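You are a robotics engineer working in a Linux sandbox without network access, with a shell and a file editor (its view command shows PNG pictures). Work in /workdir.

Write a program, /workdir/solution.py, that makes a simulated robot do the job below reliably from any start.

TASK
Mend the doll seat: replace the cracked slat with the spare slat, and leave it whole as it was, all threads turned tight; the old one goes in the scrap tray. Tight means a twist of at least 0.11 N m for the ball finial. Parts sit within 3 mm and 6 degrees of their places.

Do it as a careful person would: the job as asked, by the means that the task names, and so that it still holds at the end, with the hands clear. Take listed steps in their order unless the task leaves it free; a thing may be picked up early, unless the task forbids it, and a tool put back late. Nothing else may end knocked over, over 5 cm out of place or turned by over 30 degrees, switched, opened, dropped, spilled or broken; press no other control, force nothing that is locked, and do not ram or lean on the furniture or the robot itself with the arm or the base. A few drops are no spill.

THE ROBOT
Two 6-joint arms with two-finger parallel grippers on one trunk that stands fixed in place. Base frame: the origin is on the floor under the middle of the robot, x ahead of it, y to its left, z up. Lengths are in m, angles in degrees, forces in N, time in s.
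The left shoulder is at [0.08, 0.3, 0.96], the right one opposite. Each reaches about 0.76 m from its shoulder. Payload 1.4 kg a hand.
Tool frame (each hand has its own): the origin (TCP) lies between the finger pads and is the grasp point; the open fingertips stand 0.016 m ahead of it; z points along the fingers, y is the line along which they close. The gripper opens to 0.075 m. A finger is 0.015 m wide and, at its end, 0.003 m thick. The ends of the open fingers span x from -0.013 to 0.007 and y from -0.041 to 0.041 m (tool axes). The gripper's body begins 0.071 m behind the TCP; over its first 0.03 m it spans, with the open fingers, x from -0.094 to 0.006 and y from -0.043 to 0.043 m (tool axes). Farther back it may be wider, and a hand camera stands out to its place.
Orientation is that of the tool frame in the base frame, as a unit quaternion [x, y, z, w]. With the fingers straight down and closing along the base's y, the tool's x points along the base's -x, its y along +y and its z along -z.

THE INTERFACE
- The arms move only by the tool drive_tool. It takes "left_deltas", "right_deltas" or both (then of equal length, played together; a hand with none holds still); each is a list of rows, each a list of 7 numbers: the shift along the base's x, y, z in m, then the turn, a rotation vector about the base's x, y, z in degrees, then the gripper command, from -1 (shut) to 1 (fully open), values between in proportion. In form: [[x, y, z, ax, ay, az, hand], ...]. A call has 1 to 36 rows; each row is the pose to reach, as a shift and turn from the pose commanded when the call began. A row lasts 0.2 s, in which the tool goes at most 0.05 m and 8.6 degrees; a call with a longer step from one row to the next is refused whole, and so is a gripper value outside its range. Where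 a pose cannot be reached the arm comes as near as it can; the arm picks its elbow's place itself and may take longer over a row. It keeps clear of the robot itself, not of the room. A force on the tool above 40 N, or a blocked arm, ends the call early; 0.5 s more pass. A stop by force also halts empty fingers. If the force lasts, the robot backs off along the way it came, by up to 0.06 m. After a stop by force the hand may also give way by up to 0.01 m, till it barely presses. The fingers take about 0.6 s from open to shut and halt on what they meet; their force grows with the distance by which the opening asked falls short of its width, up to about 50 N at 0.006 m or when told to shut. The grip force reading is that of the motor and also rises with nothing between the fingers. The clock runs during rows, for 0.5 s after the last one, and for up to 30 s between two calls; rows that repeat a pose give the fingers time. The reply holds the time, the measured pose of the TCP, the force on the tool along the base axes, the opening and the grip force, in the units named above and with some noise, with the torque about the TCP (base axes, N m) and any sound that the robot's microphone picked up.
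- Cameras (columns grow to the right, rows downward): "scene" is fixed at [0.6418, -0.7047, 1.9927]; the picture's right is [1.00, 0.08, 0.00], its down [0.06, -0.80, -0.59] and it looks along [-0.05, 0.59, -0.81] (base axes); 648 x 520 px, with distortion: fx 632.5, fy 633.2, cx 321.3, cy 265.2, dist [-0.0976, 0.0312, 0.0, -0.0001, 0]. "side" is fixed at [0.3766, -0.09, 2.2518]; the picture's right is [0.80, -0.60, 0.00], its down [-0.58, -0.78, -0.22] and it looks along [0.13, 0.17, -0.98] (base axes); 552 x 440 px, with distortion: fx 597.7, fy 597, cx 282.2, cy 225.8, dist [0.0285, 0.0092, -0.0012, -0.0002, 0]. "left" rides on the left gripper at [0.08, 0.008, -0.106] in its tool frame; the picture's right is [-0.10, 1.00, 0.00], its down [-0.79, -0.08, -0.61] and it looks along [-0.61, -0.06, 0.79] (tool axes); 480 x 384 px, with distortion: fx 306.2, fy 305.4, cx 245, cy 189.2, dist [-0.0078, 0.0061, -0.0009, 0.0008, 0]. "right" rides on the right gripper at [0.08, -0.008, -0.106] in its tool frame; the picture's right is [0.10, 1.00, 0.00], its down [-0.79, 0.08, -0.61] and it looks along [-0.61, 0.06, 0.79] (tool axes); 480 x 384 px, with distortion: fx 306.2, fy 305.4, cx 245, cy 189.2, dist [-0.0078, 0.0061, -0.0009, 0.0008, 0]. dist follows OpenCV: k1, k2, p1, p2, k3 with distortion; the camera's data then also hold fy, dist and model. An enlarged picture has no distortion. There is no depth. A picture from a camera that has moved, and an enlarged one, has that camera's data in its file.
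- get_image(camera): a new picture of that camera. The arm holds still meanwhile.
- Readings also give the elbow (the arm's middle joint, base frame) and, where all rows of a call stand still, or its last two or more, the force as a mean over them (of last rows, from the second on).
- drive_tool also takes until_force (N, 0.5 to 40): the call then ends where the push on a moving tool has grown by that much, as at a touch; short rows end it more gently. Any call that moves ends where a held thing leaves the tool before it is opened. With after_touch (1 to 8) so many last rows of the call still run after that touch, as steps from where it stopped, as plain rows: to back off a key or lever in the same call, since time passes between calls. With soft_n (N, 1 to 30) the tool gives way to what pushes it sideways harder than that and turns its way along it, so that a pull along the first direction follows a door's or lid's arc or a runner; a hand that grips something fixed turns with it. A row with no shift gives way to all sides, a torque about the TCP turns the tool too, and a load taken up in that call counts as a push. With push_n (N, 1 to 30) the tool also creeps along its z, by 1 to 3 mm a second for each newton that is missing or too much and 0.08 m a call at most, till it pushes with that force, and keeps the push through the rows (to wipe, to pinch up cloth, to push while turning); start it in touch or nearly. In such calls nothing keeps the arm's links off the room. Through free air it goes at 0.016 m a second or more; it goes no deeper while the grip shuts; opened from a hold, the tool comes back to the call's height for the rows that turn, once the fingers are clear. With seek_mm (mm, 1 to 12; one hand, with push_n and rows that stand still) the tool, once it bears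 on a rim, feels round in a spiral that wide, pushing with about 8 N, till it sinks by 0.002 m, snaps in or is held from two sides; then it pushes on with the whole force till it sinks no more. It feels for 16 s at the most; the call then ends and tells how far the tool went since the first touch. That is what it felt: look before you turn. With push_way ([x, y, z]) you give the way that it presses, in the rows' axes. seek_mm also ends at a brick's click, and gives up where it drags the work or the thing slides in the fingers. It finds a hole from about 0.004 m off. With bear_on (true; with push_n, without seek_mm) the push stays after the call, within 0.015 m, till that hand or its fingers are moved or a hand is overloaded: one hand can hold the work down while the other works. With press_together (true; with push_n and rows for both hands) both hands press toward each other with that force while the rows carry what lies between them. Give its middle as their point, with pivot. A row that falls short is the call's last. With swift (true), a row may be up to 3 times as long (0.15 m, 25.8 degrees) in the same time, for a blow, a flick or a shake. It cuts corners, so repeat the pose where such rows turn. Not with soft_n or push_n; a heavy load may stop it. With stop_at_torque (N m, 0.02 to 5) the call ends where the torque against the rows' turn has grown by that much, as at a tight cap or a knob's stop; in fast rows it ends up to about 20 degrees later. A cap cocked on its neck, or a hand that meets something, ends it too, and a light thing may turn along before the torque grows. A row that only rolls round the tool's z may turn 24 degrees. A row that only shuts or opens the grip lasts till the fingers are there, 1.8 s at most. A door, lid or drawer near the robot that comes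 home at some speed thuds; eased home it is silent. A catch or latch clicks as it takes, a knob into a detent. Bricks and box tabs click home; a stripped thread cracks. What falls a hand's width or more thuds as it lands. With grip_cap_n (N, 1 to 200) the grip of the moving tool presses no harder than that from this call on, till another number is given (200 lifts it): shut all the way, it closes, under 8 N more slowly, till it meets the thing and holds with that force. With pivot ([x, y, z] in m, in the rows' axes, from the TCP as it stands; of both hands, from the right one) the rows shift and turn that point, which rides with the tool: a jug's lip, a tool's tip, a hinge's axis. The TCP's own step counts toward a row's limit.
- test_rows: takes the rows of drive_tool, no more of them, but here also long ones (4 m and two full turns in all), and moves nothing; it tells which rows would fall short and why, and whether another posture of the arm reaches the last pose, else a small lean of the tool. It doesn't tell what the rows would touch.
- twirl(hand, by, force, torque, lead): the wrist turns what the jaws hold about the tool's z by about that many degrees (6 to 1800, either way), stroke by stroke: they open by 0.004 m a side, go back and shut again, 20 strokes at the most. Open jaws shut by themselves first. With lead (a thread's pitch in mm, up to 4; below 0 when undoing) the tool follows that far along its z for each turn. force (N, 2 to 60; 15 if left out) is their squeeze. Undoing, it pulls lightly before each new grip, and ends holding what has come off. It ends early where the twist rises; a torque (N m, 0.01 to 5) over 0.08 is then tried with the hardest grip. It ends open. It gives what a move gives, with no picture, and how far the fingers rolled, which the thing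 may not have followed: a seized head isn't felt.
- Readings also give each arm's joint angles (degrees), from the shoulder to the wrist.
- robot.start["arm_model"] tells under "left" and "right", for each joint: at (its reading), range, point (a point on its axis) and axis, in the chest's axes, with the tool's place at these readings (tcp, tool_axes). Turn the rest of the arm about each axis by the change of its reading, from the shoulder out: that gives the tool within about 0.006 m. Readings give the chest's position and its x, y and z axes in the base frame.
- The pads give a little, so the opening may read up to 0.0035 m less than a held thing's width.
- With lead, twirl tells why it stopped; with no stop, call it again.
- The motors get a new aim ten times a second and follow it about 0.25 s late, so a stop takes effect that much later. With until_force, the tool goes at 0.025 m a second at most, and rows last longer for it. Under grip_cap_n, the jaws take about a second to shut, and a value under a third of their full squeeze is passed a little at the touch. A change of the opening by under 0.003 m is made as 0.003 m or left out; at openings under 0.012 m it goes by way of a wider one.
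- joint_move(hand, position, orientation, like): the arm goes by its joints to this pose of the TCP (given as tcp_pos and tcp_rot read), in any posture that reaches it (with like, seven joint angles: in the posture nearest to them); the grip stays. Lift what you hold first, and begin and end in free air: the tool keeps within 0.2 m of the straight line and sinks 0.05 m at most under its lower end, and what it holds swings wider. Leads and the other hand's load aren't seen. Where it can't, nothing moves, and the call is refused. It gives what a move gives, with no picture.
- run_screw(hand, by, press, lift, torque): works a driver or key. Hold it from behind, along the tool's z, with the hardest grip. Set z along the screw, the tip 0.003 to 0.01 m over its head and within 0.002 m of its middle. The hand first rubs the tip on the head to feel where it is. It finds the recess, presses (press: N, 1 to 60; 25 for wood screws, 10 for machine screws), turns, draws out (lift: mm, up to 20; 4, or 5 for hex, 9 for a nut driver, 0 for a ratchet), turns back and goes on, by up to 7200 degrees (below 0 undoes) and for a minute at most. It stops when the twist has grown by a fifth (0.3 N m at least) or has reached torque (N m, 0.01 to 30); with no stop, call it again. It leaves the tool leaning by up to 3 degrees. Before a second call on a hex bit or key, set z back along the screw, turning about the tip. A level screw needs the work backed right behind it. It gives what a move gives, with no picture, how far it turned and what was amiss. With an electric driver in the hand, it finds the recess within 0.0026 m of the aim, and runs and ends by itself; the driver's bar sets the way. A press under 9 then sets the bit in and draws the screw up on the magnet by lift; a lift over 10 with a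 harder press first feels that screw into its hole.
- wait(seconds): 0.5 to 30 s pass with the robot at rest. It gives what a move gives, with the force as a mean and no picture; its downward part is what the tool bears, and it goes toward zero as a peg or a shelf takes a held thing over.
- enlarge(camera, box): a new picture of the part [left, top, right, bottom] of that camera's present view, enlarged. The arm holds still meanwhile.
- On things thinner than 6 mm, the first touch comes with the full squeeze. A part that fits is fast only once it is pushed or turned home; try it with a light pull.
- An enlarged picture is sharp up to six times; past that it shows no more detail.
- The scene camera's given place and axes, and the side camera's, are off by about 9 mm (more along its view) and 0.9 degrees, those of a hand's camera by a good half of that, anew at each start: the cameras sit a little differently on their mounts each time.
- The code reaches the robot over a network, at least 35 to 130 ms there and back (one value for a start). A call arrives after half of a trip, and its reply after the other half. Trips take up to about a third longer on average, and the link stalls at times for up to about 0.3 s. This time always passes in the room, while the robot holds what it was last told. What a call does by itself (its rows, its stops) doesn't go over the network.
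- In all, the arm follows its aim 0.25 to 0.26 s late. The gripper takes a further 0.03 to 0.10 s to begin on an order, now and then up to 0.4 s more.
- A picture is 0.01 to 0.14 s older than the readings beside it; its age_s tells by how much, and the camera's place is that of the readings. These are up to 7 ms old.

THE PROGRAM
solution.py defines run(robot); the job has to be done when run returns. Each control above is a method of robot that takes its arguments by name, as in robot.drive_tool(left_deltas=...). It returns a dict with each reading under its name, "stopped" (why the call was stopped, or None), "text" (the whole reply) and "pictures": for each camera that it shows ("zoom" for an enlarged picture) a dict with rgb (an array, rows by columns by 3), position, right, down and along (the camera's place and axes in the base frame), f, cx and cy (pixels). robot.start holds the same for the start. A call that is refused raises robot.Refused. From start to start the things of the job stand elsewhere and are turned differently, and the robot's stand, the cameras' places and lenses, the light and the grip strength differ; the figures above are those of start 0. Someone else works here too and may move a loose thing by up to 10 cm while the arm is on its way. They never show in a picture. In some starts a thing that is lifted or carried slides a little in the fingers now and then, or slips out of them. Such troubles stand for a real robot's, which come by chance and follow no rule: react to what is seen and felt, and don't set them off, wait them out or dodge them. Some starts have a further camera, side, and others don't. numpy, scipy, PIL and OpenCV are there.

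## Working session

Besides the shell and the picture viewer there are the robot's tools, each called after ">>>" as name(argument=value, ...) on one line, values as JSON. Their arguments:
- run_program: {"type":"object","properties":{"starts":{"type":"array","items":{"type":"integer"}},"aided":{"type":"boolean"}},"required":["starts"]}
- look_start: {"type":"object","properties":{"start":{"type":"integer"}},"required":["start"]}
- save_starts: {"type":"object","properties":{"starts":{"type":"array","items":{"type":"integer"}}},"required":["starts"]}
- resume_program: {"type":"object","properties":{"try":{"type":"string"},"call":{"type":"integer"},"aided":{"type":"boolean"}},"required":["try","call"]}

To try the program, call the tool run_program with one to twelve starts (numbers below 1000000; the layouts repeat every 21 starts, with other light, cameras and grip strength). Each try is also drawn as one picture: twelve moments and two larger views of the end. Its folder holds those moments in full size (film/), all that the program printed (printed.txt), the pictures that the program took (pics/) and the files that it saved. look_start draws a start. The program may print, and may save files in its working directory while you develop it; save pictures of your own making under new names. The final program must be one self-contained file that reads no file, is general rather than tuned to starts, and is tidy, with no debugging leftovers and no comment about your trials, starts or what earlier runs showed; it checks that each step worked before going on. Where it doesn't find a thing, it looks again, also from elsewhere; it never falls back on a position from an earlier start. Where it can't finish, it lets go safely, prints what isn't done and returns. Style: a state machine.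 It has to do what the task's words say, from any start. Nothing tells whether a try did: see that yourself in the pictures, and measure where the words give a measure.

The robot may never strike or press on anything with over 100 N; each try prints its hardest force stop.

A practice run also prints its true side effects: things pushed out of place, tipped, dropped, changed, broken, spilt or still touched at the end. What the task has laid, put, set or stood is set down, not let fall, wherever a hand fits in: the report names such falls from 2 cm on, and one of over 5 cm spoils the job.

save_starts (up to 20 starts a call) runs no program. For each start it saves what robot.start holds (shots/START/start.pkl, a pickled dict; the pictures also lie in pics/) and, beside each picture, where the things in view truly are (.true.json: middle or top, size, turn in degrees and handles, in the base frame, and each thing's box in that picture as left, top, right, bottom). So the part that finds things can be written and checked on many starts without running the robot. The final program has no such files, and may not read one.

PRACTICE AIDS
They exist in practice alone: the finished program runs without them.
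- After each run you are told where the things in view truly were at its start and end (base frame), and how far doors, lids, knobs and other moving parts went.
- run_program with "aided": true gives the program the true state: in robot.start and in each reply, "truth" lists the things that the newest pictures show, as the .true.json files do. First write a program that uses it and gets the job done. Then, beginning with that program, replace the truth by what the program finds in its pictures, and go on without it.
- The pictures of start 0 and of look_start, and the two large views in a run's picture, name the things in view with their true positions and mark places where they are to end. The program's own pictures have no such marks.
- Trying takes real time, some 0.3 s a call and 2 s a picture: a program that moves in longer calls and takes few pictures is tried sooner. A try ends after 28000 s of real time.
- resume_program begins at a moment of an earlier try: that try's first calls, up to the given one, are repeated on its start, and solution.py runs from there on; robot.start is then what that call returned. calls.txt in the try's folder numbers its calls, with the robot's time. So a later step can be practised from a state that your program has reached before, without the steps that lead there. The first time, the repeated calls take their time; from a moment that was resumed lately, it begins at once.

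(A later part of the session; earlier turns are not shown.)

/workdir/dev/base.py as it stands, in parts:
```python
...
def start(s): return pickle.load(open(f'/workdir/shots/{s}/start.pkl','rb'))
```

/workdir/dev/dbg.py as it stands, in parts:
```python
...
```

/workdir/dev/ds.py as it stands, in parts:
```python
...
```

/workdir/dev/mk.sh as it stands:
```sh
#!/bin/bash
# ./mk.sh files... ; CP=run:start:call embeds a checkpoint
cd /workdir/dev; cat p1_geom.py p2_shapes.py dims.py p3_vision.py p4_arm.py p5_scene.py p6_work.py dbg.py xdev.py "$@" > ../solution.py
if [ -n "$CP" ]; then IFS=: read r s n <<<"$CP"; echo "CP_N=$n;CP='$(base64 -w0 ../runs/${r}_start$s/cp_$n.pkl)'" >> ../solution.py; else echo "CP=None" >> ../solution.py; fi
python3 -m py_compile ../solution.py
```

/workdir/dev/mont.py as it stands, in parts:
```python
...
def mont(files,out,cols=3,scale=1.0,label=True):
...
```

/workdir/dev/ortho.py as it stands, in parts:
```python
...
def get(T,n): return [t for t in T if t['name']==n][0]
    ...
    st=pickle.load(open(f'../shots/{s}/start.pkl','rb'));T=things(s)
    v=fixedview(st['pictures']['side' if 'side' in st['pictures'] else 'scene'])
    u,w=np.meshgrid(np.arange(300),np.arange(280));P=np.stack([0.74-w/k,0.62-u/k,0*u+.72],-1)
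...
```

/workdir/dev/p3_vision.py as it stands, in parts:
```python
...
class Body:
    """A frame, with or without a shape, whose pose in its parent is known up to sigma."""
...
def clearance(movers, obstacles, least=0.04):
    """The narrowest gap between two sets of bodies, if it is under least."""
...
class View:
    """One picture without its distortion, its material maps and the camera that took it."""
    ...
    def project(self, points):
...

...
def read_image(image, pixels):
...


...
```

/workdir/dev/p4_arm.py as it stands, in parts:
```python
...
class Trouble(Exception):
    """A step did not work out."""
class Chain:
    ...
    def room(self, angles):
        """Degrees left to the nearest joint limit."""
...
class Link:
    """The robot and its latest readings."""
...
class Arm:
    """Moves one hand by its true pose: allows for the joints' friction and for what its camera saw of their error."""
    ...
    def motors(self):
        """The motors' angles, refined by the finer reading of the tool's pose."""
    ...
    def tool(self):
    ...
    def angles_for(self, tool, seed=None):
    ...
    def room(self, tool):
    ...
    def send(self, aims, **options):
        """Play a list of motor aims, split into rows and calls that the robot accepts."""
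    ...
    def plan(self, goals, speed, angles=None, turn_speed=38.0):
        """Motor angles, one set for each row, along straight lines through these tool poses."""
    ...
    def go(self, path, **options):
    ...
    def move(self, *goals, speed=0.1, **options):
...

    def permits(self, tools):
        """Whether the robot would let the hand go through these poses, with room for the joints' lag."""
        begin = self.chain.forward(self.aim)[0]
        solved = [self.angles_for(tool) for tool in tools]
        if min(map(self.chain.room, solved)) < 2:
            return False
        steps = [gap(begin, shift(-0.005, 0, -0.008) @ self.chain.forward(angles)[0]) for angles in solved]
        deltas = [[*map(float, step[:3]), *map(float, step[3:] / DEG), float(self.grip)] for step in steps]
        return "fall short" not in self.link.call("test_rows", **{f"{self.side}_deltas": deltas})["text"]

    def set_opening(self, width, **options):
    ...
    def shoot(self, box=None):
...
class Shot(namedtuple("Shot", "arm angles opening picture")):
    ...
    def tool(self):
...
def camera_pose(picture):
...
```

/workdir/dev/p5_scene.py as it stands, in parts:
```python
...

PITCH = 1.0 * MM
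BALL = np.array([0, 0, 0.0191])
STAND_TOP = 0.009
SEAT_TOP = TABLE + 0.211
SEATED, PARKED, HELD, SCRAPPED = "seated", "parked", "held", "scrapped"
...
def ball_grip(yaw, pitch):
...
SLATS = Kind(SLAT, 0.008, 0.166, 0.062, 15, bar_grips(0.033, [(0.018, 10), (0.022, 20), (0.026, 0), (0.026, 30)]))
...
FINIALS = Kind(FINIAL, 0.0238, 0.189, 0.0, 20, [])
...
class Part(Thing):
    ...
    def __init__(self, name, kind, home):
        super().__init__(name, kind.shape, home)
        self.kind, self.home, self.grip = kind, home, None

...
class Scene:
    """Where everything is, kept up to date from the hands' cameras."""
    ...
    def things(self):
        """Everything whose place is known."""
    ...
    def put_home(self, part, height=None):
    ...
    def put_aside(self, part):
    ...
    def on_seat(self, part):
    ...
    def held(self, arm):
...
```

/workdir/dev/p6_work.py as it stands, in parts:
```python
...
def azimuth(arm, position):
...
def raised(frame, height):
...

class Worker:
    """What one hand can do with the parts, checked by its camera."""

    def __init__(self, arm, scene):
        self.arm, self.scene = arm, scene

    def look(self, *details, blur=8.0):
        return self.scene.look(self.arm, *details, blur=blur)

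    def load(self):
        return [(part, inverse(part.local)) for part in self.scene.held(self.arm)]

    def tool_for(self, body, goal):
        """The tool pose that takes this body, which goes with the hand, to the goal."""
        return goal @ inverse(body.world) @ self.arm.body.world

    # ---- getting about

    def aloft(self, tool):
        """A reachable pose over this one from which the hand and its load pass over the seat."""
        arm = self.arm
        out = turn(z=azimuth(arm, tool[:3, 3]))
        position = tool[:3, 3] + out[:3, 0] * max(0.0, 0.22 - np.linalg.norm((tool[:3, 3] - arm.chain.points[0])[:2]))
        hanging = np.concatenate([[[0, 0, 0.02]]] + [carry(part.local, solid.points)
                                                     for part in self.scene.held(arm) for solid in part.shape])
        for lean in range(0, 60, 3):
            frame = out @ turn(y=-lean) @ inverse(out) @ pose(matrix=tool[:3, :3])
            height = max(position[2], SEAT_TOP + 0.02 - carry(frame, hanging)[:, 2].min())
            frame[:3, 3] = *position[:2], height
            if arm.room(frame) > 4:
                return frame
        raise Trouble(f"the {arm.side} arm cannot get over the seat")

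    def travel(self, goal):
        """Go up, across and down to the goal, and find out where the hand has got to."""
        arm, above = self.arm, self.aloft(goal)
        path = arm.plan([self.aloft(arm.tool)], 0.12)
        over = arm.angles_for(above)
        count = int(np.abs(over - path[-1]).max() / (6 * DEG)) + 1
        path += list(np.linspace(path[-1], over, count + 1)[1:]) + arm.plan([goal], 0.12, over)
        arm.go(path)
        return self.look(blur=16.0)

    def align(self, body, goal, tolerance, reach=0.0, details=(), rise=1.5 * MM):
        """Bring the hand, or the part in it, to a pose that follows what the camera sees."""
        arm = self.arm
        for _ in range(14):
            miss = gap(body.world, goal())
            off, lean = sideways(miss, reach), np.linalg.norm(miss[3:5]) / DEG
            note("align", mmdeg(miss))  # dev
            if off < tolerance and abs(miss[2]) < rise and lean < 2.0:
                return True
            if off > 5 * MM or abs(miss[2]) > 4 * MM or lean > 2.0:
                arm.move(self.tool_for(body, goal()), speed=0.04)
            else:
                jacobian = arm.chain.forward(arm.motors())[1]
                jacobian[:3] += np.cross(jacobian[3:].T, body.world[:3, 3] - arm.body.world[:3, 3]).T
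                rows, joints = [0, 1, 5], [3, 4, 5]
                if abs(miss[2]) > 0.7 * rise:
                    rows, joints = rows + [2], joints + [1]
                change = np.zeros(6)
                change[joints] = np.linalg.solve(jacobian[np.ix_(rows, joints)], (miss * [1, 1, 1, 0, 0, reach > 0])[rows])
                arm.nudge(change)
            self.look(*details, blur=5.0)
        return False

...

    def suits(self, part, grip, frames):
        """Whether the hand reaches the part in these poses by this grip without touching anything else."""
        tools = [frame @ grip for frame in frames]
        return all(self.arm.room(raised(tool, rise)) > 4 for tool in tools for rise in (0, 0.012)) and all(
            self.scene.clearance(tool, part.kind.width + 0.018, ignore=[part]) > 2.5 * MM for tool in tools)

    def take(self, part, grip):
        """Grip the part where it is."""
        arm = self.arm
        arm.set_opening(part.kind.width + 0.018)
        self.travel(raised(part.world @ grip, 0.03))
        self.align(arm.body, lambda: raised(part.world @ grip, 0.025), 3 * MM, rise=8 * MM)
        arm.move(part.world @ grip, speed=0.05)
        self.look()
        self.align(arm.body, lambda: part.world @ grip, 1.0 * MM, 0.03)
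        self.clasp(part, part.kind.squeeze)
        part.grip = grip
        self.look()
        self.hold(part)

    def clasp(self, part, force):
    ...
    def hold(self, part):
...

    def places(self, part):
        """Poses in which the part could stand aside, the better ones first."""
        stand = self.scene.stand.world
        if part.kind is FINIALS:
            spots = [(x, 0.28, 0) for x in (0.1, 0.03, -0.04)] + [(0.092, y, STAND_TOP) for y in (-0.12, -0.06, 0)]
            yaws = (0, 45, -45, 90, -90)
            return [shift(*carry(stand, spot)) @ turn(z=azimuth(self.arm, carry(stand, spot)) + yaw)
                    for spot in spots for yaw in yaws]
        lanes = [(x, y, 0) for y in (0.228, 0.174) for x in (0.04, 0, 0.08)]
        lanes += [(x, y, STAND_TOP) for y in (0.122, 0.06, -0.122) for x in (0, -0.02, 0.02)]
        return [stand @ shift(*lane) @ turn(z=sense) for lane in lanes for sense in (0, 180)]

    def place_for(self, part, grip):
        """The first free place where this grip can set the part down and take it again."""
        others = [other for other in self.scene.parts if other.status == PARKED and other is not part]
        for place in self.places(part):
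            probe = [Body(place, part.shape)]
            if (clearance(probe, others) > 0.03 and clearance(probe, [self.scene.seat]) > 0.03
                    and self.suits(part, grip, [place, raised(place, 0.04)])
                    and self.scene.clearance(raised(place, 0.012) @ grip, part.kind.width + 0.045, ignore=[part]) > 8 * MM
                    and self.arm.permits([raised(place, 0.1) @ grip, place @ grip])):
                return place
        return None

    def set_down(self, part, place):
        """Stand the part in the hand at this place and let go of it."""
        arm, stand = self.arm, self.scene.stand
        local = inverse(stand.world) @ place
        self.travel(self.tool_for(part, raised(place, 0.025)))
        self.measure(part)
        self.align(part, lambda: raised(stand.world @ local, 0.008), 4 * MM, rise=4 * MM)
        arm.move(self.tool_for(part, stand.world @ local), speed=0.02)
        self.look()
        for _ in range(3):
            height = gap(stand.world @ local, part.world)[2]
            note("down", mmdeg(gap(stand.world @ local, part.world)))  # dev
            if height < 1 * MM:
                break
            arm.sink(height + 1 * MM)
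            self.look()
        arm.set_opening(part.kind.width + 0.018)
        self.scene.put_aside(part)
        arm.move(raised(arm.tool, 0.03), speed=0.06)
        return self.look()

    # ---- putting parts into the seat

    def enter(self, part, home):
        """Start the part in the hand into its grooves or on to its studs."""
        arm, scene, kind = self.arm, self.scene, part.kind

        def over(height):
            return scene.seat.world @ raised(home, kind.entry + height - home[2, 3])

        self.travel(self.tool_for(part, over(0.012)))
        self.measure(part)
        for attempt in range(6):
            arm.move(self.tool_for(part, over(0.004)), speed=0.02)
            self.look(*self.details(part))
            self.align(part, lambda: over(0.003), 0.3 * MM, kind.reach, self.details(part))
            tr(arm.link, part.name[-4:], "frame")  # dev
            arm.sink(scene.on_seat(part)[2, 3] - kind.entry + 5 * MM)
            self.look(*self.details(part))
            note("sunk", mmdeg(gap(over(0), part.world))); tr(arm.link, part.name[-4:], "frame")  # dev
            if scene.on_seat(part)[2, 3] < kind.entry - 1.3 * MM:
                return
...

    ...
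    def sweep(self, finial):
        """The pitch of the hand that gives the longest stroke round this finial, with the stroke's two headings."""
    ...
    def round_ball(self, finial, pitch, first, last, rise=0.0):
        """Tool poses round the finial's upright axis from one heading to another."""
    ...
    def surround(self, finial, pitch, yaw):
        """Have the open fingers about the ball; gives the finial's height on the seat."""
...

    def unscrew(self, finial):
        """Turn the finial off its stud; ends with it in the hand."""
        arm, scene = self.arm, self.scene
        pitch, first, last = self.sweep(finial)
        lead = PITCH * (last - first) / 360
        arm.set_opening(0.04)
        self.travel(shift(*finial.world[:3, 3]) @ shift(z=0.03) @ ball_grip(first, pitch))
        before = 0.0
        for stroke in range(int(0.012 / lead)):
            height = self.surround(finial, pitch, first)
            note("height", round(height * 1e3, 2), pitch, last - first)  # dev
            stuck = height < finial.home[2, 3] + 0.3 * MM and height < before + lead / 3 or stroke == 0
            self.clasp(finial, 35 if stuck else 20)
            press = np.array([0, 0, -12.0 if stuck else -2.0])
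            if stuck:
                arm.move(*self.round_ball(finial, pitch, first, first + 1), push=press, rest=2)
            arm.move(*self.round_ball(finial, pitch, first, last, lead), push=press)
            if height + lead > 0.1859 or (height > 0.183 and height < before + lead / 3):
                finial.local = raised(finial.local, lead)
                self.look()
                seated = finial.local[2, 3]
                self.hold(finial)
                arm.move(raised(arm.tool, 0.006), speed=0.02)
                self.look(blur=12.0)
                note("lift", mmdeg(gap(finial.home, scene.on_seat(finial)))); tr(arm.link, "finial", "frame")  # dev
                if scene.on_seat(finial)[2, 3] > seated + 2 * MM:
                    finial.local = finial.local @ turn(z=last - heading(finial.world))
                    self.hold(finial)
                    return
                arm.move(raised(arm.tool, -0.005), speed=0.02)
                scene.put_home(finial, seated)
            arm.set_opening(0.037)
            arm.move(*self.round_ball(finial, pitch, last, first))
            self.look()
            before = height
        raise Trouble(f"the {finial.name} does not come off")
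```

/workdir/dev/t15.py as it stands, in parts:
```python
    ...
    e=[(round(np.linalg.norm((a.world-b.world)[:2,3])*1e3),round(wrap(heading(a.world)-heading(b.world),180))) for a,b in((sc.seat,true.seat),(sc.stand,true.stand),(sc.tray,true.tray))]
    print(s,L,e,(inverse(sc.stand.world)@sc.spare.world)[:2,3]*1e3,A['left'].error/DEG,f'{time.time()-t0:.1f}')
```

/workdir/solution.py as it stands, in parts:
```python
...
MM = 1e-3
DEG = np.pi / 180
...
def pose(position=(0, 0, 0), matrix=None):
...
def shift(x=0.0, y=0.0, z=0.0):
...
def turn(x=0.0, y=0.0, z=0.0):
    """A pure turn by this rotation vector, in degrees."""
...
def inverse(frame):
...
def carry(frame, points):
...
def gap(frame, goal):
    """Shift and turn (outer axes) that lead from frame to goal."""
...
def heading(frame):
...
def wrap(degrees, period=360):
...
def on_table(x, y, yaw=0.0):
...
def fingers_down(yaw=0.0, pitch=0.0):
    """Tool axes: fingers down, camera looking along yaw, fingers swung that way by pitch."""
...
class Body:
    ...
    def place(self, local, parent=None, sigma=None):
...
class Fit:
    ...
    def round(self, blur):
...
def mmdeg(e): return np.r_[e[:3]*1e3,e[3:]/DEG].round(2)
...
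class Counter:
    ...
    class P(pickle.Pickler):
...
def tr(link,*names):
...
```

View /workdir/start0/pics/000_scene.png

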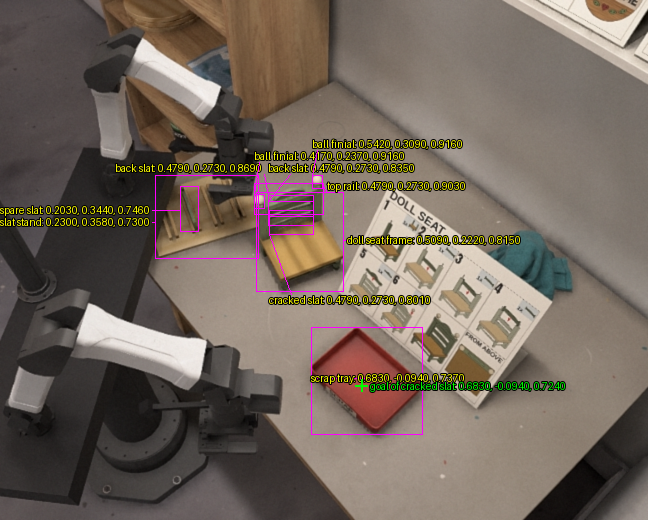

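```bash
cd /workdir/dev; cp p6_work.py old_p6.py; python3 - <<'EOF'
import re
s=open('p6_work.py').read()
a=s.index('class Worker:');b=s.index('    def align(')
s=s[:a]+'''class Worker:
    """What one hand can do with the parts, checked by its camera."""

    def __init__(self, arm, scene):
        self.arm, self.scene, self.focus = arm, scene, None

    def look(self, *details, blur=8.0):
        return self.scene.look(self.arm, self.focus, details, blur)

    def tool_for(self, body, goal):
        """The tool pose that takes this body, which goes with the hand, to the goal."""
        return goal @ inverse(body.world) @ self.arm.body.world

    # ---- getting about

    def leaned(self, tool, floor=0.0):
        """This pose, leaned outward till the arm reaches it and lifted till the fingers and their load clear a floor."""
        arm = self.arm
        out = turn(z=azimuth(arm, tool[:3, 3]))
        hanging = np.concatenate([[[0, 0, 0.02]]] + [carry(part.local, solid.points)
                                                     for part in self.scene.held(arm) for solid in part.shape])
        for lean in range(0, 60, 3):
            frame = out @ turn(y=-lean) @ inverse(out) @ pose(matrix=tool[:3, :3])
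            frame[:3, 3] = *tool[:2, 3], max(tool[2, 3], floor - carry(frame, hanging)[:, 2].min())
            if arm.room(frame) > 3:
                return frame
        raise Trouble(f"the {arm.side} arm cannot reach {tool[:3, 3].round(3)}")

    def aloft(self, tool):
        """A pose over this one, clear of the trunk, from which the hand and its load pass over the seat."""
        out = (tool[:3, 3] - self.arm.chain.points[0]) * [1, 1, 0]
        return self.leaned(shift(*out * max(0.0, 0.23 / np.linalg.norm(out) - 1)) @ tool, SEAT_TOP + 0.025)

    def fly(self, goal):
        """Go up, and across by the joints to a pose over the goal."""
        arm = self.arm
        path = arm.plan([self.aloft(arm.tool)], 0.12)
        over = arm.angles_for(self.aloft(goal))
        count = int(np.abs(over - path[-1]).max() / (6 * DEG)) + 1
        arm.go(path + list(np.linspace(path[-1], over, count + 1)[1:]))

    def travel(self, goal, focus):
        """Come down to a pose that follows what the camera sees of the focus."""
        self.focus = focus
        self.fly(goal())
        self.look(blur=16.0)
        self.arm.move(self.leaned(goal()), speed=0.12)
        return self.look(blur=12.0)

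    def peek(self, bearing, distance, height, yaw):
        """A picture from a pose given round the shoulder."""
        self.fly(shift(*self.arm.chain.points[0][:2], height) @ turn(z=bearing) @ shift(distance) @ fingers_down(yaw))
        return self.arm.shoot()

'''+s[b:]
s=s.replace('''        self.travel(raised(part.world @ grip, 0.03))
        self.align(arm.body, lambda: raised(part.world @ grip, 0.025), 3 * MM, rise=8 * MM)
''','''        self.travel(lambda: raised(part.world @ grip, 0.03), part.parent or part)
        self.align(arm.body, lambda: self.leaned(raised(part.world @ grip, 0.025)), 3 * MM, rise=8 * MM)
''')
s=s.replace("self.travel(self.tool_for(part, raised(place, 0.025)))","self.travel(lambda: self.tool_for(part, stand.world @ raised(local, 0.025)), stand)")
s=s.replace("self.travel(self.tool_for(part, over(0.012)))","self.travel(lambda: self.tool_for(part, over(0.012)), scene.seat)")
a=s.index("        arm.move(self.tool_for(part, stand.world @ local), speed=0.02)");b=s.index("    # ---- putting parts")
s=s[:a]+'''        arm.move(self.tool_for(part, stand.world @ raised(local, -0.006)), speed=0.02)
        arm.relax()
        self.look()
        note("down", mmdeg(gap(stand.world @ local, part.world))); tr(arm.link, part.name[-4:])  # dev
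        self.let_go(part, self.scene.put_aside)

    def let_go(self, part, settle):
        """Open, rise off the part and see that it stays."""
        arm = self.arm
        arm.set_opening(part.kind.width + 0.018)
        settle(part)
        self.focus = part.parent or part
        arm.move(self.leaned(raised(arm.tool, 0.03)), speed=0.06)
        return self.look()

'''+s[b:]
s=s.replace('''        arm.set_opening(part.kind.width + 0.018)
        scene.put_home(part)
        arm.move(raised(arm.tool, 0.03), speed=0.06)
        return self.look()
''','''        arm.relax()
        self.let_go(part, scene.put_home)
''')
a=s.index("    def unscrew(")
s=s[:a]+'''    def unscrew(self, finial):
        """Turn the finial off its stud; ends with it in the hand."""
        arm, scene = self.arm, self.scene
        pitch, first, last = self.sweep(finial)
        lead = PITCH * (last - first) / 360
        arm.set_opening(0.04)
        self.travel(lambda: shift(*finial.world[:3, 3]) @ shift(z=0.03) @ ball_grip(first, pitch), scene.seat)
        for stroke in range(int(2 * THREAD / lead)):
            height = self.surround(finial, pitch, first)
            note("height", round(height * 1e3, 2), pitch, last - first, round(finial.undone * 1e3, 2)); tr(arm.link, "finial", "frame")  # dev
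            self.clasp(finial, 20 if stroke else 35)
            press = np.array([0, 0, -2.0 if stroke else -12.0])
            if not stroke:
                arm.move(*self.round_ball(finial, pitch, first, first + 1), push=press, rest=2)
            arm.move(*self.round_ball(finial, pitch, first, last, lead), push=press)
            finial.undone += lead
            if finial.undone > THREAD:
                finial.local = raised(finial.local, lead)
                self.look()
                seated = finial.local[2, 3]
                self.hold(finial)
                arm.move(raised(arm.tool, 0.006), speed=0.02)
                self.look(blur=12.0)
                note("lift", mmdeg(gap(finial.home, scene.on_seat(finial)))); tr(arm.link, "finial", "frame")  # dev
                if scene.on_seat(finial)[2, 3] > seated + 2 * MM:
                    finial.local = finial.local @ turn(z=last - heading(finial.world))
                    self.hold(finial)
                    return
                arm.move(raised(arm.tool, -0.005), speed=0.02)
                scene.put_home(finial, seated)
            arm.set_opening(0.037)
            arm.move(*self.round_ball(finial, pitch, last, first))
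            self.look()
        raise Trouble(f"the {finial.name} does not come off")
'''
open('p6_work.py','w').write(s)
s=open('p4_arm.py').read()
s=s.replace('''    def permits(self, tools):''','''    def relax(self):
        """Stop pressing on whatever the hand bears against."""
        self.send([self.motors() + self.lag.mean(0)] * 2)

    def permits(self, tools):''')
open('p4_arm.py','w').write(s)
s=open('p5_scene.py').read()
s=s.replace("PITCH = 1.0 * MM\n","PITCH, THREAD = 1.0 * MM, 6.1 * MM\n")
s=s.replace("self.kind, self.home, self.grip = kind, home, None","self.kind, self.home, self.grip, self.undone = kind, home, None, 0.0")
open('p5_scene.py','w').write(s)
EOF
cat > e23.py <<'EOF'
def run(robot): pass
EOF
./mk.sh e23.py
cat > fake.py <<'EOF'
# offline planning check on all layouts
import sys,pickle
exec(open('/workdir/solution.py').read())
def note(*a): pass
from ortho import things,get
class Fake:
    class Refused(Exception): pass
    def __init__(s,n): s.start=pickle.load(open(f'/workdir/shots/{n}/start.pkl','rb'))
def world(n):
    rb=Fake(n);link=Link(rb);sc=Scene();W=Worker(Arm(link,'left'),sc);R=Worker(Arm(link,'right'),sc);T=things(n)
    for b,k in((sc.seat,'top rail'),(sc.stand,'slat stand'),(sc.tray,'scrap')):
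        t=get(T,k);b.place(on_table(*t.get('centre',t.get('top'))[:2],t['yaw']),None,b.sigma);b.known=True
    sc.spare.place(sc.stand.world@shift(0,-.03,.009));sc.spare.known=True
    W.arm.permits=lambda tools:all(W.arm.room(t)>2 and np.hypot(t[0,3]-.06,t[1,3]-.3)>(.19 if azimuth(W.arm,t[:3,3])<35 else .225) for t in tools)
    R.arm.permits=lambda tools:True
    return sc,W,R
EOF
cat > t16.py <<'EOF'
from fake import *
for n in range(21):
    sc,W,R=world(n);a=W.arm;P=lambda T:f'({np.hypot(T[0,3]-.08,T[1,3]-.3):.3f},{azimuth(a,T[:3,3]):.0f})'
    o=[f'{n:2d} seat',P(sc.seat.world),f'yaw-az {wrap(heading(sc.seat.world)-azimuth(a,sc.seat.world[:3,3])):.0f}','stand',P(sc.stand.world),f'{wrap(heading(sc.stand.world)-azimuth(a,sc.stand.world[:3,3])):.0f}','spare',P(sc.spare.world)]
    for f in sc.finials:
        p,x,y=W.sweep(f);o.append(f'p{p}w{y-x:.0f}')
    for p in(sc.rail,sc.slats[2]):
        o.append(str([round(min(a.room(raised(p.world,p.kind.entry+.012-p.home[2,3])@g) for _ in[0])) for g in p.kind.grips]))
    print(*o)
EOF
python3 t16.py
```

```text
 0 seat (0.400,-4) yaw-az 34 stand (0.161,19) -82 spare (0.131,17) p0w170 p20w140 [20, -29, 33, -32, 45, -90] [23, -29, 35, -32, 11, -27, 47, -90]
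 1 seat (0.449,-26) yaw-az -29 stand (0.169,-1) -37 spare (0.153,-9) p0w170 p30w110 [11, -33, 28, -90, 43, -90] [15, -33, 31, -90, -3, -32, 46, -90]
 2 seat (0.431,-7) yaw-az -0 stand (0.244,32) -85 spare (0.214,32) p0w170 p30w120 [17, -62, 34, -90, 51, -90] [20, -62, 37, -90, 3, -62, 54, -90]
 3 seat (0.415,-21) yaw-az 2 stand (0.231,3) -43 spare (0.212,-3) p0w170 p30w130 [20, -60, 36, -90, 52, -90] [23, -60, 39, -90, 8, -60, 55, -90]
 4 seat (0.397,-23) yaw-az 25 stand (0.136,4) -41 spare (0.119,-5) p0w170 p20w140 [21, -37, 35, -40, 49, -90] [24, -37, 38, -40, 12, -36, 51, -90]
 5 seat (0.357,-25) yaw-az 9 stand (0.156,10) -64 spare (0.130,6) p0w170 p10w170 [27, -53, 40, -55, 53, -56] [29, -54, 42, -55, 17, -53, 56, -56]
 6 seat (0.405,-9) yaw-az 13 stand (0.239,38) -99 spare (0.210,39) p0w170 p30w140 [21, -49, 36, -51, 51, -90] [24, -50, 39, -51, 10, -49, 54, -90]
 7 seat (0.417,-22) yaw-az 5 stand (0.151,21) -74 spare (0.122,18) p0w170 p30w130 [19, -57, 36, -90, 51, -90] [23, -57, 39, -90, 7, -56, 54, -90]
 8 seat (0.358,-32) yaw-az 24 stand (0.164,12) -59 spare (0.138,7) p0w170 p10w170 [26, -38, 38, -41, 50, -44] [28, -39, 40, -42, 17, -37, 52, -45]
 9 seat (0.385,-28) yaw-az 18 stand (0.132,2) -34 spare (0.118,-9) p0w170 p20w150 [23, -44, 37, -46, 51, -90] [26, -44, 40, -46, 14, -43, 54, -90]
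10 seat (0.426,-28) yaw-az -52 stand (0.179,33) -81 spare (0.149,31) p0w170 p30w150 [13, -10, 24, -20, 33, -90] [16, -11, 26, -19, 7, -8, 35, -90]
11 seat (0.427,-17) yaw-az -43 stand (0.182,30) -84 spare (0.152,28) p0w170 p30w140 [14, -19, 27, -90, 38, -90] [17, -20, 29, -90, 6, -17, 40, -90]
12 seat (0.460,-19) yaw-az -51 stand (0.286,25) -83 spare (0.256,24) p10w170 p36w130 [4, -90, 18, -90, 30, -90] [8, -90, 21, -90, -10, -10, 32, -90]
13 seat (0.410,-19) yaw-az -44 stand (0.158,7) -67 spare (0.130,3) p0w170 p20w140 [17, -19, 29, -23, 39, -90] [20, -19, 31, -23, 10, -17, 42, -90]
14 seat (0.452,-22) yaw-az -65 stand (0.231,19) -80 spare (0.201,18) p10w170 p30w140 [4, -8, 13, -90, 19, -90] [8, -6, 15, -90, 0, 5, 21, -90]
15 seat (0.430,-15) yaw-az 8 stand (0.218,1) -53 spare (0.195,-4) p0w170 p30w120 [17, -54, 34, -90, 50, -90] [20, -54, 37, -90, 4, -53, 53, -90]
16 seat (0.438,-23) yaw-az -41 stand (0.160,7) -45 spare (0.140,-1) p0w170 p30w130 [12, -21, 26, -90, 38, -90] [16, -21, 29, -90, 3, -19, 41, -90]
17 seat (0.447,1) yaw-az -87 stand (0.230,46) -92 spare (0.201,46) p20w150 p20w150 [0, -1, -1, -5, -4, -11] [3, 1, 1, -3, 3, 4, -2, -10]
18 seat (0.331,-27) yaw-az 45 stand (0.142,2) -50 spare (0.121,-6) p0w170 p0w170 [25, -17, 33, -22, 41, -27] [28, -18, 36, -23, 20, -14, 43, -28]
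19 seat (0.426,9) yaw-az 3 stand (0.226,41) -104 spare (0.198,43) p0w170 p30w120 [18, -59, 35, -90, 51, -90] [21, -59, 38, -90, 4, -58, 54, -90]
20 seat (0.463,-24) yaw-az -77 stand (0.270,17) -66 spare (0.243,14) p20w150 p30w140 [-4, -14, 2, -90, 5, -90] [1, -9, 5, -90, -4, 0, 7, -90]
```

```bash
cd /workdir/dev; cat > t17.py <<'EOF'
from ds import *
ims=[]
for s in (0,3,6,10):
    for n in ('s2','s4'):
        sc,d=load(s,n);ims.append(np.ascontiguousarray(d['pic']['rgb'][...,::-1]))
mont(ims,'/workdir/v/a.png',4,1.0)
EOF
python3 t17.py; ls ../runs/019_start3 ../runs/019_start3/pics; cat e22.py
```

```text
../runs/019_start3:
calls.txt
film
film.png
log.txt
pics
printed.txt
solution.py

../runs/019_start3/pics:
000_left.json
000_left.png
000_right.json
000_right.png
000_scene.json
000_scene.png
000_side.json
000_side.png
003_left.json
003_left.png
005_left.json
005_left.png
008_left.json
008_left.png
012_left.json
012_left.png
016_left.json
016_left.png
019_left.json
019_left.png
024_left.json
024_left.png
031_left.json
031_left.png
036_left.json
036_left.png
041_left.json
041_left.png
050_left.json
050_left.png
058_left.json
058_left.png
066_left.json
066_left.png
069_left.json
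069_left.png
075_left.json
075_left.png
077_left.json
077_left.png
081_left.json
081_left.png
089_left.json
089_left.png
091_left.json
091_left.png
099_left.json
099_left.png
108_left.json
108_left.png
116_left.json
116_left.png
122_left.json
122_left.png
126_left.json
126_left.png
134_left.json
134_left.png
138_left.json
138_left.png
141_left.json
141_left.png
149_left.json
149_left.png
157_left.json
157_left.png
159_left.json
159_left.png
161_left.json
161_left.png
165_left.json
165_left.png
167_left.json
167_left.png
175_left.json
175_left.png
178_left.json
178_left.png
182_left.json
182_left.png
190_left.json
190_left.png
196_left.json
196_left.png
201_left.json
201_left.png
204_left.json
204_left.png
210_left.json
210_left.png
212_left.json
212_left.png
216_left.json
216_left.png
220_left.json
220_left.png
225_left.json
225_left.png
228_left.json
228_left.png
def run(robot):
    link=Link(Counter(robot));sc=Scene();W=Worker(Arm(link,'left'),sc);L=W.arm;DRAW[0]=False
    T={t['name']:t for t in robot.start['truth']}
    for b,n in((sc.seat,'top rail'),(sc.stand,'slat stand'),(sc.tray,'scrap')):
        t=T[n];b.place(on_table(*t.get('centre',t.get('top'))[:2],t['yaw']),None,b.sigma)
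    L.move(W.aloft(raised(L.tool,.1)));L.move(W.aloft(shift(*carry(sc.seat.world,[-.06,0,.25]))@fingers_down(heading(sc.seat.world)-30,10)))
    W.look(blur=30);W.look(blur=10)
    for b in sc.things: b.sigma=None
    q0=L.motors();out=[]
    for sg in(1,-1,1,-1):
        L.go([q0-sg*3*DEG]*2);L.go([q0-sg*k*DEG for k in(2,1,.3,0)]);W.look();out.append(L.error.copy());log(sg,(L.error-out[0])/DEG)
    for j in(0,3,4,5):
        o=[]
        for sg in(1,1,1,1,1,-1,-1,-1,-1,-1):
            L.nudge(np.eye(6)[j]*sg*.25*DEG);W.look(blur=4);o.append(((L.motors()-q0)[j]/DEG,(L.motors()+L.error-q0-out[0])[j]/DEG))
        log('J',j,np.array(o).T)
```

View /workdir/v/a.png

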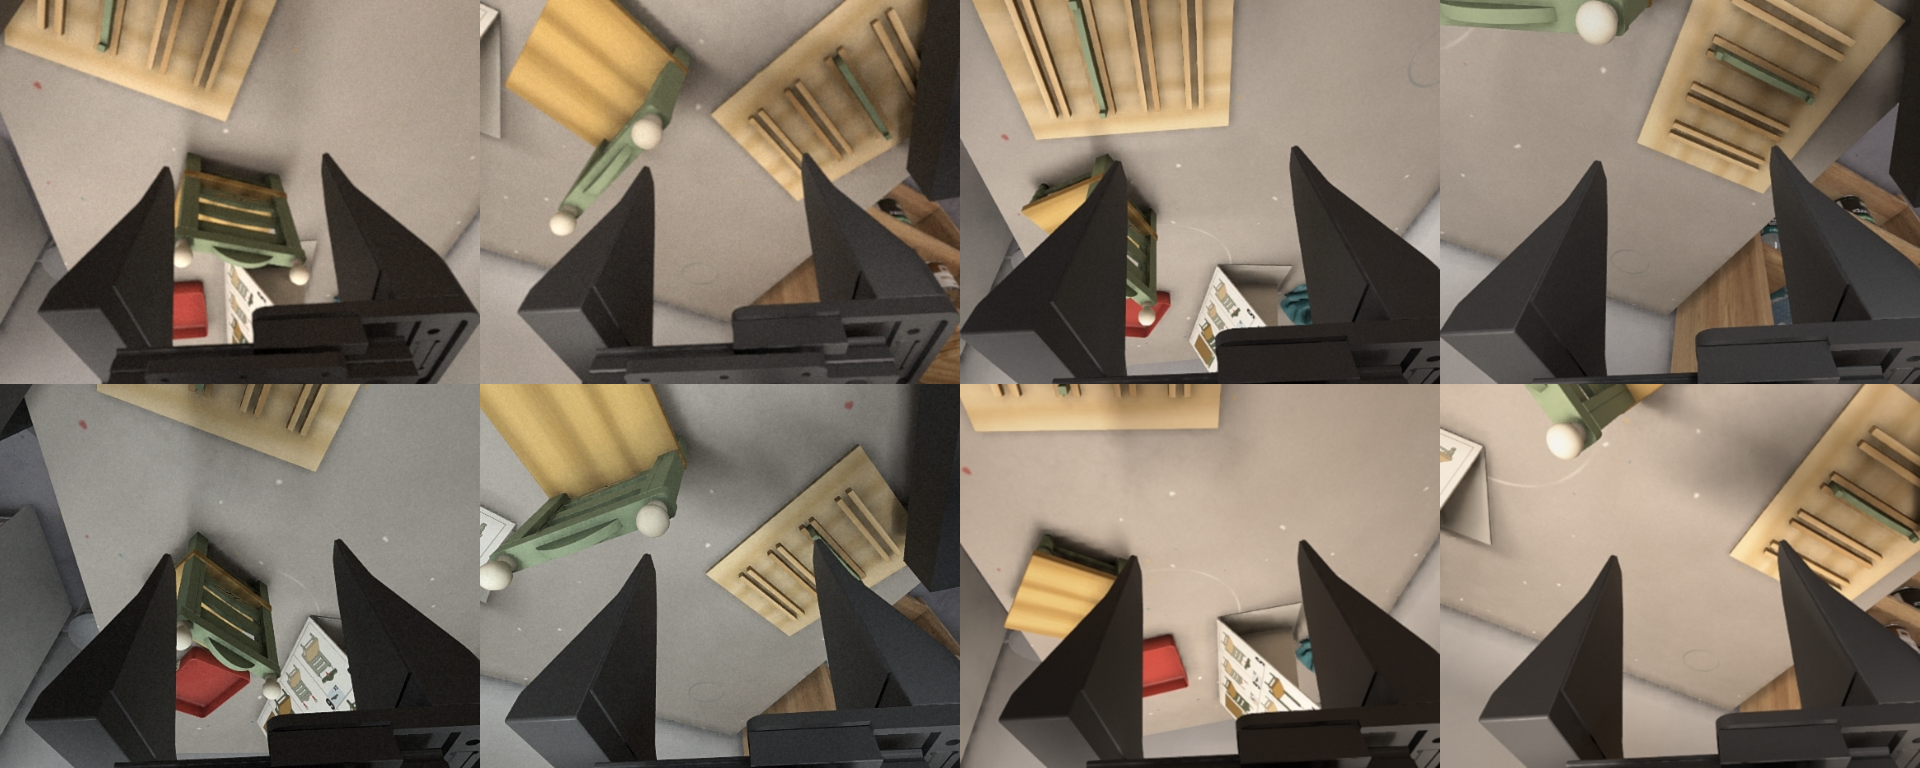

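```bash
cd /workdir/dev; python3 - <<'EOF'
s=open('p6_work.py').read()
a=s.index("    def suits(");b=s.index("    def take(")
s=s[:a]+'''    def suits(self, part, grip, frames):
        """Whether the hand reaches the part in these poses by this grip without touching anything else."""
        tools = [frame @ grip for frame in frames]
        return all(self.arm.room(raised(tool, rise)) > 3 for tool in tools for rise in (0, 0.012)) and all(
            self.scene.clearance(tool, part.kind.width + 0.018, ignore=[part]) > 2.5 * MM for tool in tools)

    def fits_seat(self, part, grip, home=None):
        """Whether this grip takes the part between its place in the seat and the top of the seat."""
        home = self.scene.seat.world @ (part.home if home is None else home)
        return self.suits(part, grip, [home, raised(home, part.kind.entry - part.home[2, 3])])

    def lifts(self, part, grip, frame):
        """Whether this grip takes the part off the table at this pose."""
        return self.suits(part, grip, [frame, raised(frame, 0.03)]) and self.arm.permits(
            [self.leaned(raised(frame @ grip, rise)) for rise in (0.2, 0.1, 0.05, 0)])

'''+s[b:]
a=s.index("    def places(");b=s.index("    def set_down(")
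s=s[:a]+'''    def places(self, part):
        """Poses in which the part could stand aside, the better ones first."""
        stand = self.scene.stand.world
        if part.kind is FINIALS:
            spots = [(x, y, STAND_TOP) for x in (0.094, -0.094) for y in (0, -0.06, -0.12)]
            spots += [(x, 0.29, 0) for x in (0.1, 0.03, -0.04)]
            return [shift(*carry(stand, spot)) @ turn(z=azimuth(self.arm, carry(stand, spot)) + yaw)
                    for spot in spots for yaw in (0, 45, -45, 90, -90)]
        lanes = [(x, y, 0) for y in (0.245, 0.2, 0.16) for x in (0.04, 0, 0.08)]
        lanes += [(x, y, STAND_TOP) for y in (0.122, 0.06, -0.122) for x in (0, -0.02, 0.02)]
        return [stand @ shift(*lane) @ turn(z=sense) for lane in lanes for sense in (0, 180)]

    def place_for(self, part, grip):
        """The first free place where this grip sets the part down and a grip fit for the seat takes it again."""
        scene = self.scene
        others = [other for other in scene.parts if other.status == PARKED and other.known and other is not part]
        for place in self.places(part):
            probe = [Body(place, part.shape)]
            if (clearance(probe, others) > 0.026 and clearance(probe, [scene.seat]) > 0.03
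                    and self.lifts(part, grip, place) and (part.grip in part.kind.grips[:0] or True)):
                return place
        return None

'''+s[b:]
s=s.replace(" and (part.grip in part.kind.grips[:0] or True)","")
open('p6_work.py','w').write(s)
EOF
./mk.sh e23.py
cat > t18.py <<'EOF'
from fake import *
for n in range(21):
    sc,W,R=world(n);o=[];t0=time.time()
    for p in(*sc.finials,sc.rail,*sc.slats[::-1]):
        if p.kind is FINIALS:
            pitch,a,b=W.sweep(p);g=ball_grip(0,pitch);tag=f'p{pitch}'
        else:
            k=next((i for i,g in enumerate(p.kind.grips) if W.fits_seat(p,g)),None);tag=f'g{k}';g=p.kind.grips[k or 0]
        if p is sc.slats[0]: o.append(tag);break
        pl=W.place_for(p,g)
        if pl is None: o.append(tag+' NONE');p.place(shift(5));continue
        q=inverse(sc.stand.world)@pl;o.append(f'{tag}({q[0,3]*1e3:.0f},{q[1,3]*1e3:.0f},{heading(q):.0f})');p.place(pl);sc.put_aside(p)
    o.append('spare '+str([i for i,g in enumerate(SLATS.grips) if W.lifts(sc.spare,g,sc.spare.world)]))
    print(n,*o,f'{time.time()-t0:.1f}')
EOF
python3 t18.py
```

```text
0 p0(100,290,75) p20(30,290,83) g0(40,200,-0) g0(40,245,-0) g0(-0,122,-0) g0 spare [] 1.6
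1 p0(94,-120,-2) p30(100,290,58) g0(40,200,0) g0(40,245,0) g0(0,122,0) g0 spare [] 1.1
2 p0 NONE p30(100,290,78) g0(40,200,0) g0(40,245,0) g0(0,122,0) g0 spare [0, 1, 2, 3, 4, 5, 6, 7] 1.8
3 p0(94,-120,-35) p30(100,290,58) g0(40,200,-0) g0(40,245,-0) g0(-0,122,-0) g0 spare [0, 2, 4] 1.3
4 p0(94,-120,-50) p20(100,290,61) g0(40,200,-0) g0(40,245,-0) g0(0,122,-0) g0 spare [] 1.3
5 p0(100,290,69) p10(30,290,77) g0(40,200,0) g0(40,245,0) g0(-0,122,0) g0 spare [] 1.6
6 p0 NONE p30(100,290,83) g0(40,200,0) g0(40,245,0) g0(0,122,0) g0 spare [0, 1, 2, 3, 4, 5, 7] 1.7
7 p0(100,290,72) p30(30,290,81) g0(40,200,0) g0(40,245,0) g0(0,122,0) g0 spare [] 1.4
8 p0(94,-120,-34) p10(100,290,67) g0(40,200,0) g0(40,245,0) g0(-0,122,0) g0 spare [] 1.5
9 p0(94,-120,-54) p20(100,290,59) g0(40,200,0) g0(40,245,0) g0(0,122,0) g0 spare [] 1.4
10 p0(100,290,120) p30(30,290,83) g0(40,200,0) g0(40,245,0) g0(0,122,0) g0 spare [] 1.5
11 p0(100,290,166) p30(30,290,84) g0(40,200,0) g0(40,245,0) g0(0,122,0) g0 spare [] 1.7
12 p10(94,-120,54) p36(100,290,77) g0(40,200,0) g0(0,122,0) g0(0,60,0) g0 spare [0, 1, 2, 3, 4, 5, 6] 1.4
13 p0(100,290,70) p20(30,290,78) g0(40,200,0) g0(40,245,0) g0(0,122,0) g0 spare [] 1.5
14 p10 NONE p30(100,290,75) g0(40,200,0) g0(40,245,0) g0(0,122,0) g0 spare [0, 1, 2, 3, 4, 5, 6] 1.7
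15 p0(94,-120,16) p30(100,290,63) g0(40,200,0) g0(40,245,0) g0(0,122,0) g0 spare [0, 2, 4] 1.3
16 p0(94,-120,-43) p30(100,290,61) g0(40,200,0) g0(40,245,0) g0(-0,122,0) g0 spare [] 1.3
17 p20(100,290,80) p20(30,290,87) gNone(40,200,0) g4(40,245,0) g4(0,122,0) gNone spare [] 1.8
18 p0(100,290,64) p0(30,290,72) g0(40,200,0) g0(40,245,0) g0(-0,122,0) g0 spare [] 1.7
19 p0(100,290,-5) p30(30,290,93) g0(40,200,-0) g0(40,245,-0) g0(0,122,-0) g0 spare [] 1.6
20 p20(94,-120,79) p30(100,290,68) g4(40,200,0) g2(40,245,0) g2(0,122,0) gNone spare [0, 2, 4, 5, 6] 1.4
```

```bash
cd /workdir/dev; cat ortho.py | head -30; cat > t19.py <<'EOF'
from fake import *
import json
ims=[]
for n in (0,2,6,12,14,17,19,9):
    sc,W,R=world(n);st=pickle.load(open(f'/workdir/shots/{n}/start.pkl','rb'));p=st['pictures']['scene']
    v=View(p,Body(camera_pose(p)))
    g=np.stack(np.meshgrid(np.arange(-.3,.75,.0022),np.arange(.55,-.35,-.0022)),-1)
    P=carry(sc.stand.world,np.dstack([g,np.zeros(g.shape[:2])]));im=read_image(v.rgb,v.project(P)).clip(0,255).astype(np.uint8)[...,::-1].copy()
    f=lambda x,y:(int((x+.3)/.0022),int((.55-y)/.0022))
    cv2.rectangle(im,f(-.07,.3),f(.14,.15),(0,255,255),1);cv2.putText(im,str(n),(4,16),0,.6,(0,255,255),1)
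    c=carry(inverse(sc.stand.world),[.08,.3,.72]);cv2.circle(im,f(*c[:2]),int(.22/.0022),(255,0,0),1);cv2.circle(im,f(*c[:2]),int(.48/.0022),(255,0,0),1)
    c=carry(inverse(sc.stand.world),[.08,-.3,.72]);cv2.circle(im,f(*c[:2]),int(.5/.0022),(255,0,255),1)
    ims.append(im)
from mont import mont
mont(ims,'/workdir/v/a.png',4)
EOF
python3 t19.py
```

```text
from vt import *
import json
def things(s):
    T=[]
    for f in sorted(glob.glob(f'/workdir/shots/{s}/pics/*.true.json')):
        for t in json.load(open(f))['things']:
            if not any(t['name']==u['name'] and t.get('centre')==u.get('centre') for u in T): T.append(t)
    return T
def get(T,n): return [t for t in T if t['name']==n][0]
if __name__=='__main__':
  ims=[];k=380
  for s in range(21):
    st=pickle.load(open(f'../shots/{s}/start.pkl','rb'));T=things(s)
    v=fixedview(st['pictures']['side' if 'side' in st['pictures'] else 'scene'])
    u,w=np.meshgrid(np.arange(300),np.arange(280));P=np.stack([0.74-w/k,0.62-u/k,0*u+.72],-1)
    im=read_image(v.rgb,v.project(P)).clip(0,255).astype(np.uint8)[...,::-1].copy()
    px=lambda p:np.c_[(0.62-p[:,1])*k,(0.74-p[:,0])*k].round().astype(np.int32)
    for n in('doll seat frame','slat stand','scrap','spare slat'):
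        t=get(T,n);c=t.get('centre',t.get('top'));a,b=t['size'][0]/2,t['size'][1]/2
        cv2.polylines(im,[px(carry(on_table(c[0],c[1],t['yaw']),[[a,b,0],[-a,b,0],[-a,-b,0],[a,-b,0]]))],True,(255,0,0),1)
    t=get(T,'top rail');cv2.polylines(im,[px(carry(on_table(*t['centre'][:2],t['yaw']),[[.08,0,0],[-.08,0,0]]))],True,(0,255,0),2)
    cv2.circle(im,tuple(px(np.array([[.06,.3]]))[0]),int(.42*k),(0,255,255),1);cv2.putText(im,str(s),(4,16),0,.6,(0,0,255),2)
    ims.append(im)
    S=get(T,'slat stand');F=inverse(on_table(*S['centre'][:2],S['yaw']));tr=get(T,'scrap')
    print(s,'stand',S['centre'][:2],S['yaw'],'| in stand: rail',carry(F,t['centre'])[:2],t['yaw']-S['yaw'],'frame',carry(F,get(T,'doll seat frame')['centre'])[:2],'tray',carry(F,tr['top'])[:2],tr['yaw']-S['yaw'],'spare',carry(F,get(T,'spare slat')['centre'])[:2],'Lax',carry(F,[.06,.3,0])[:2])
  mont(ims,'/workdir/v/a.png',6)
```

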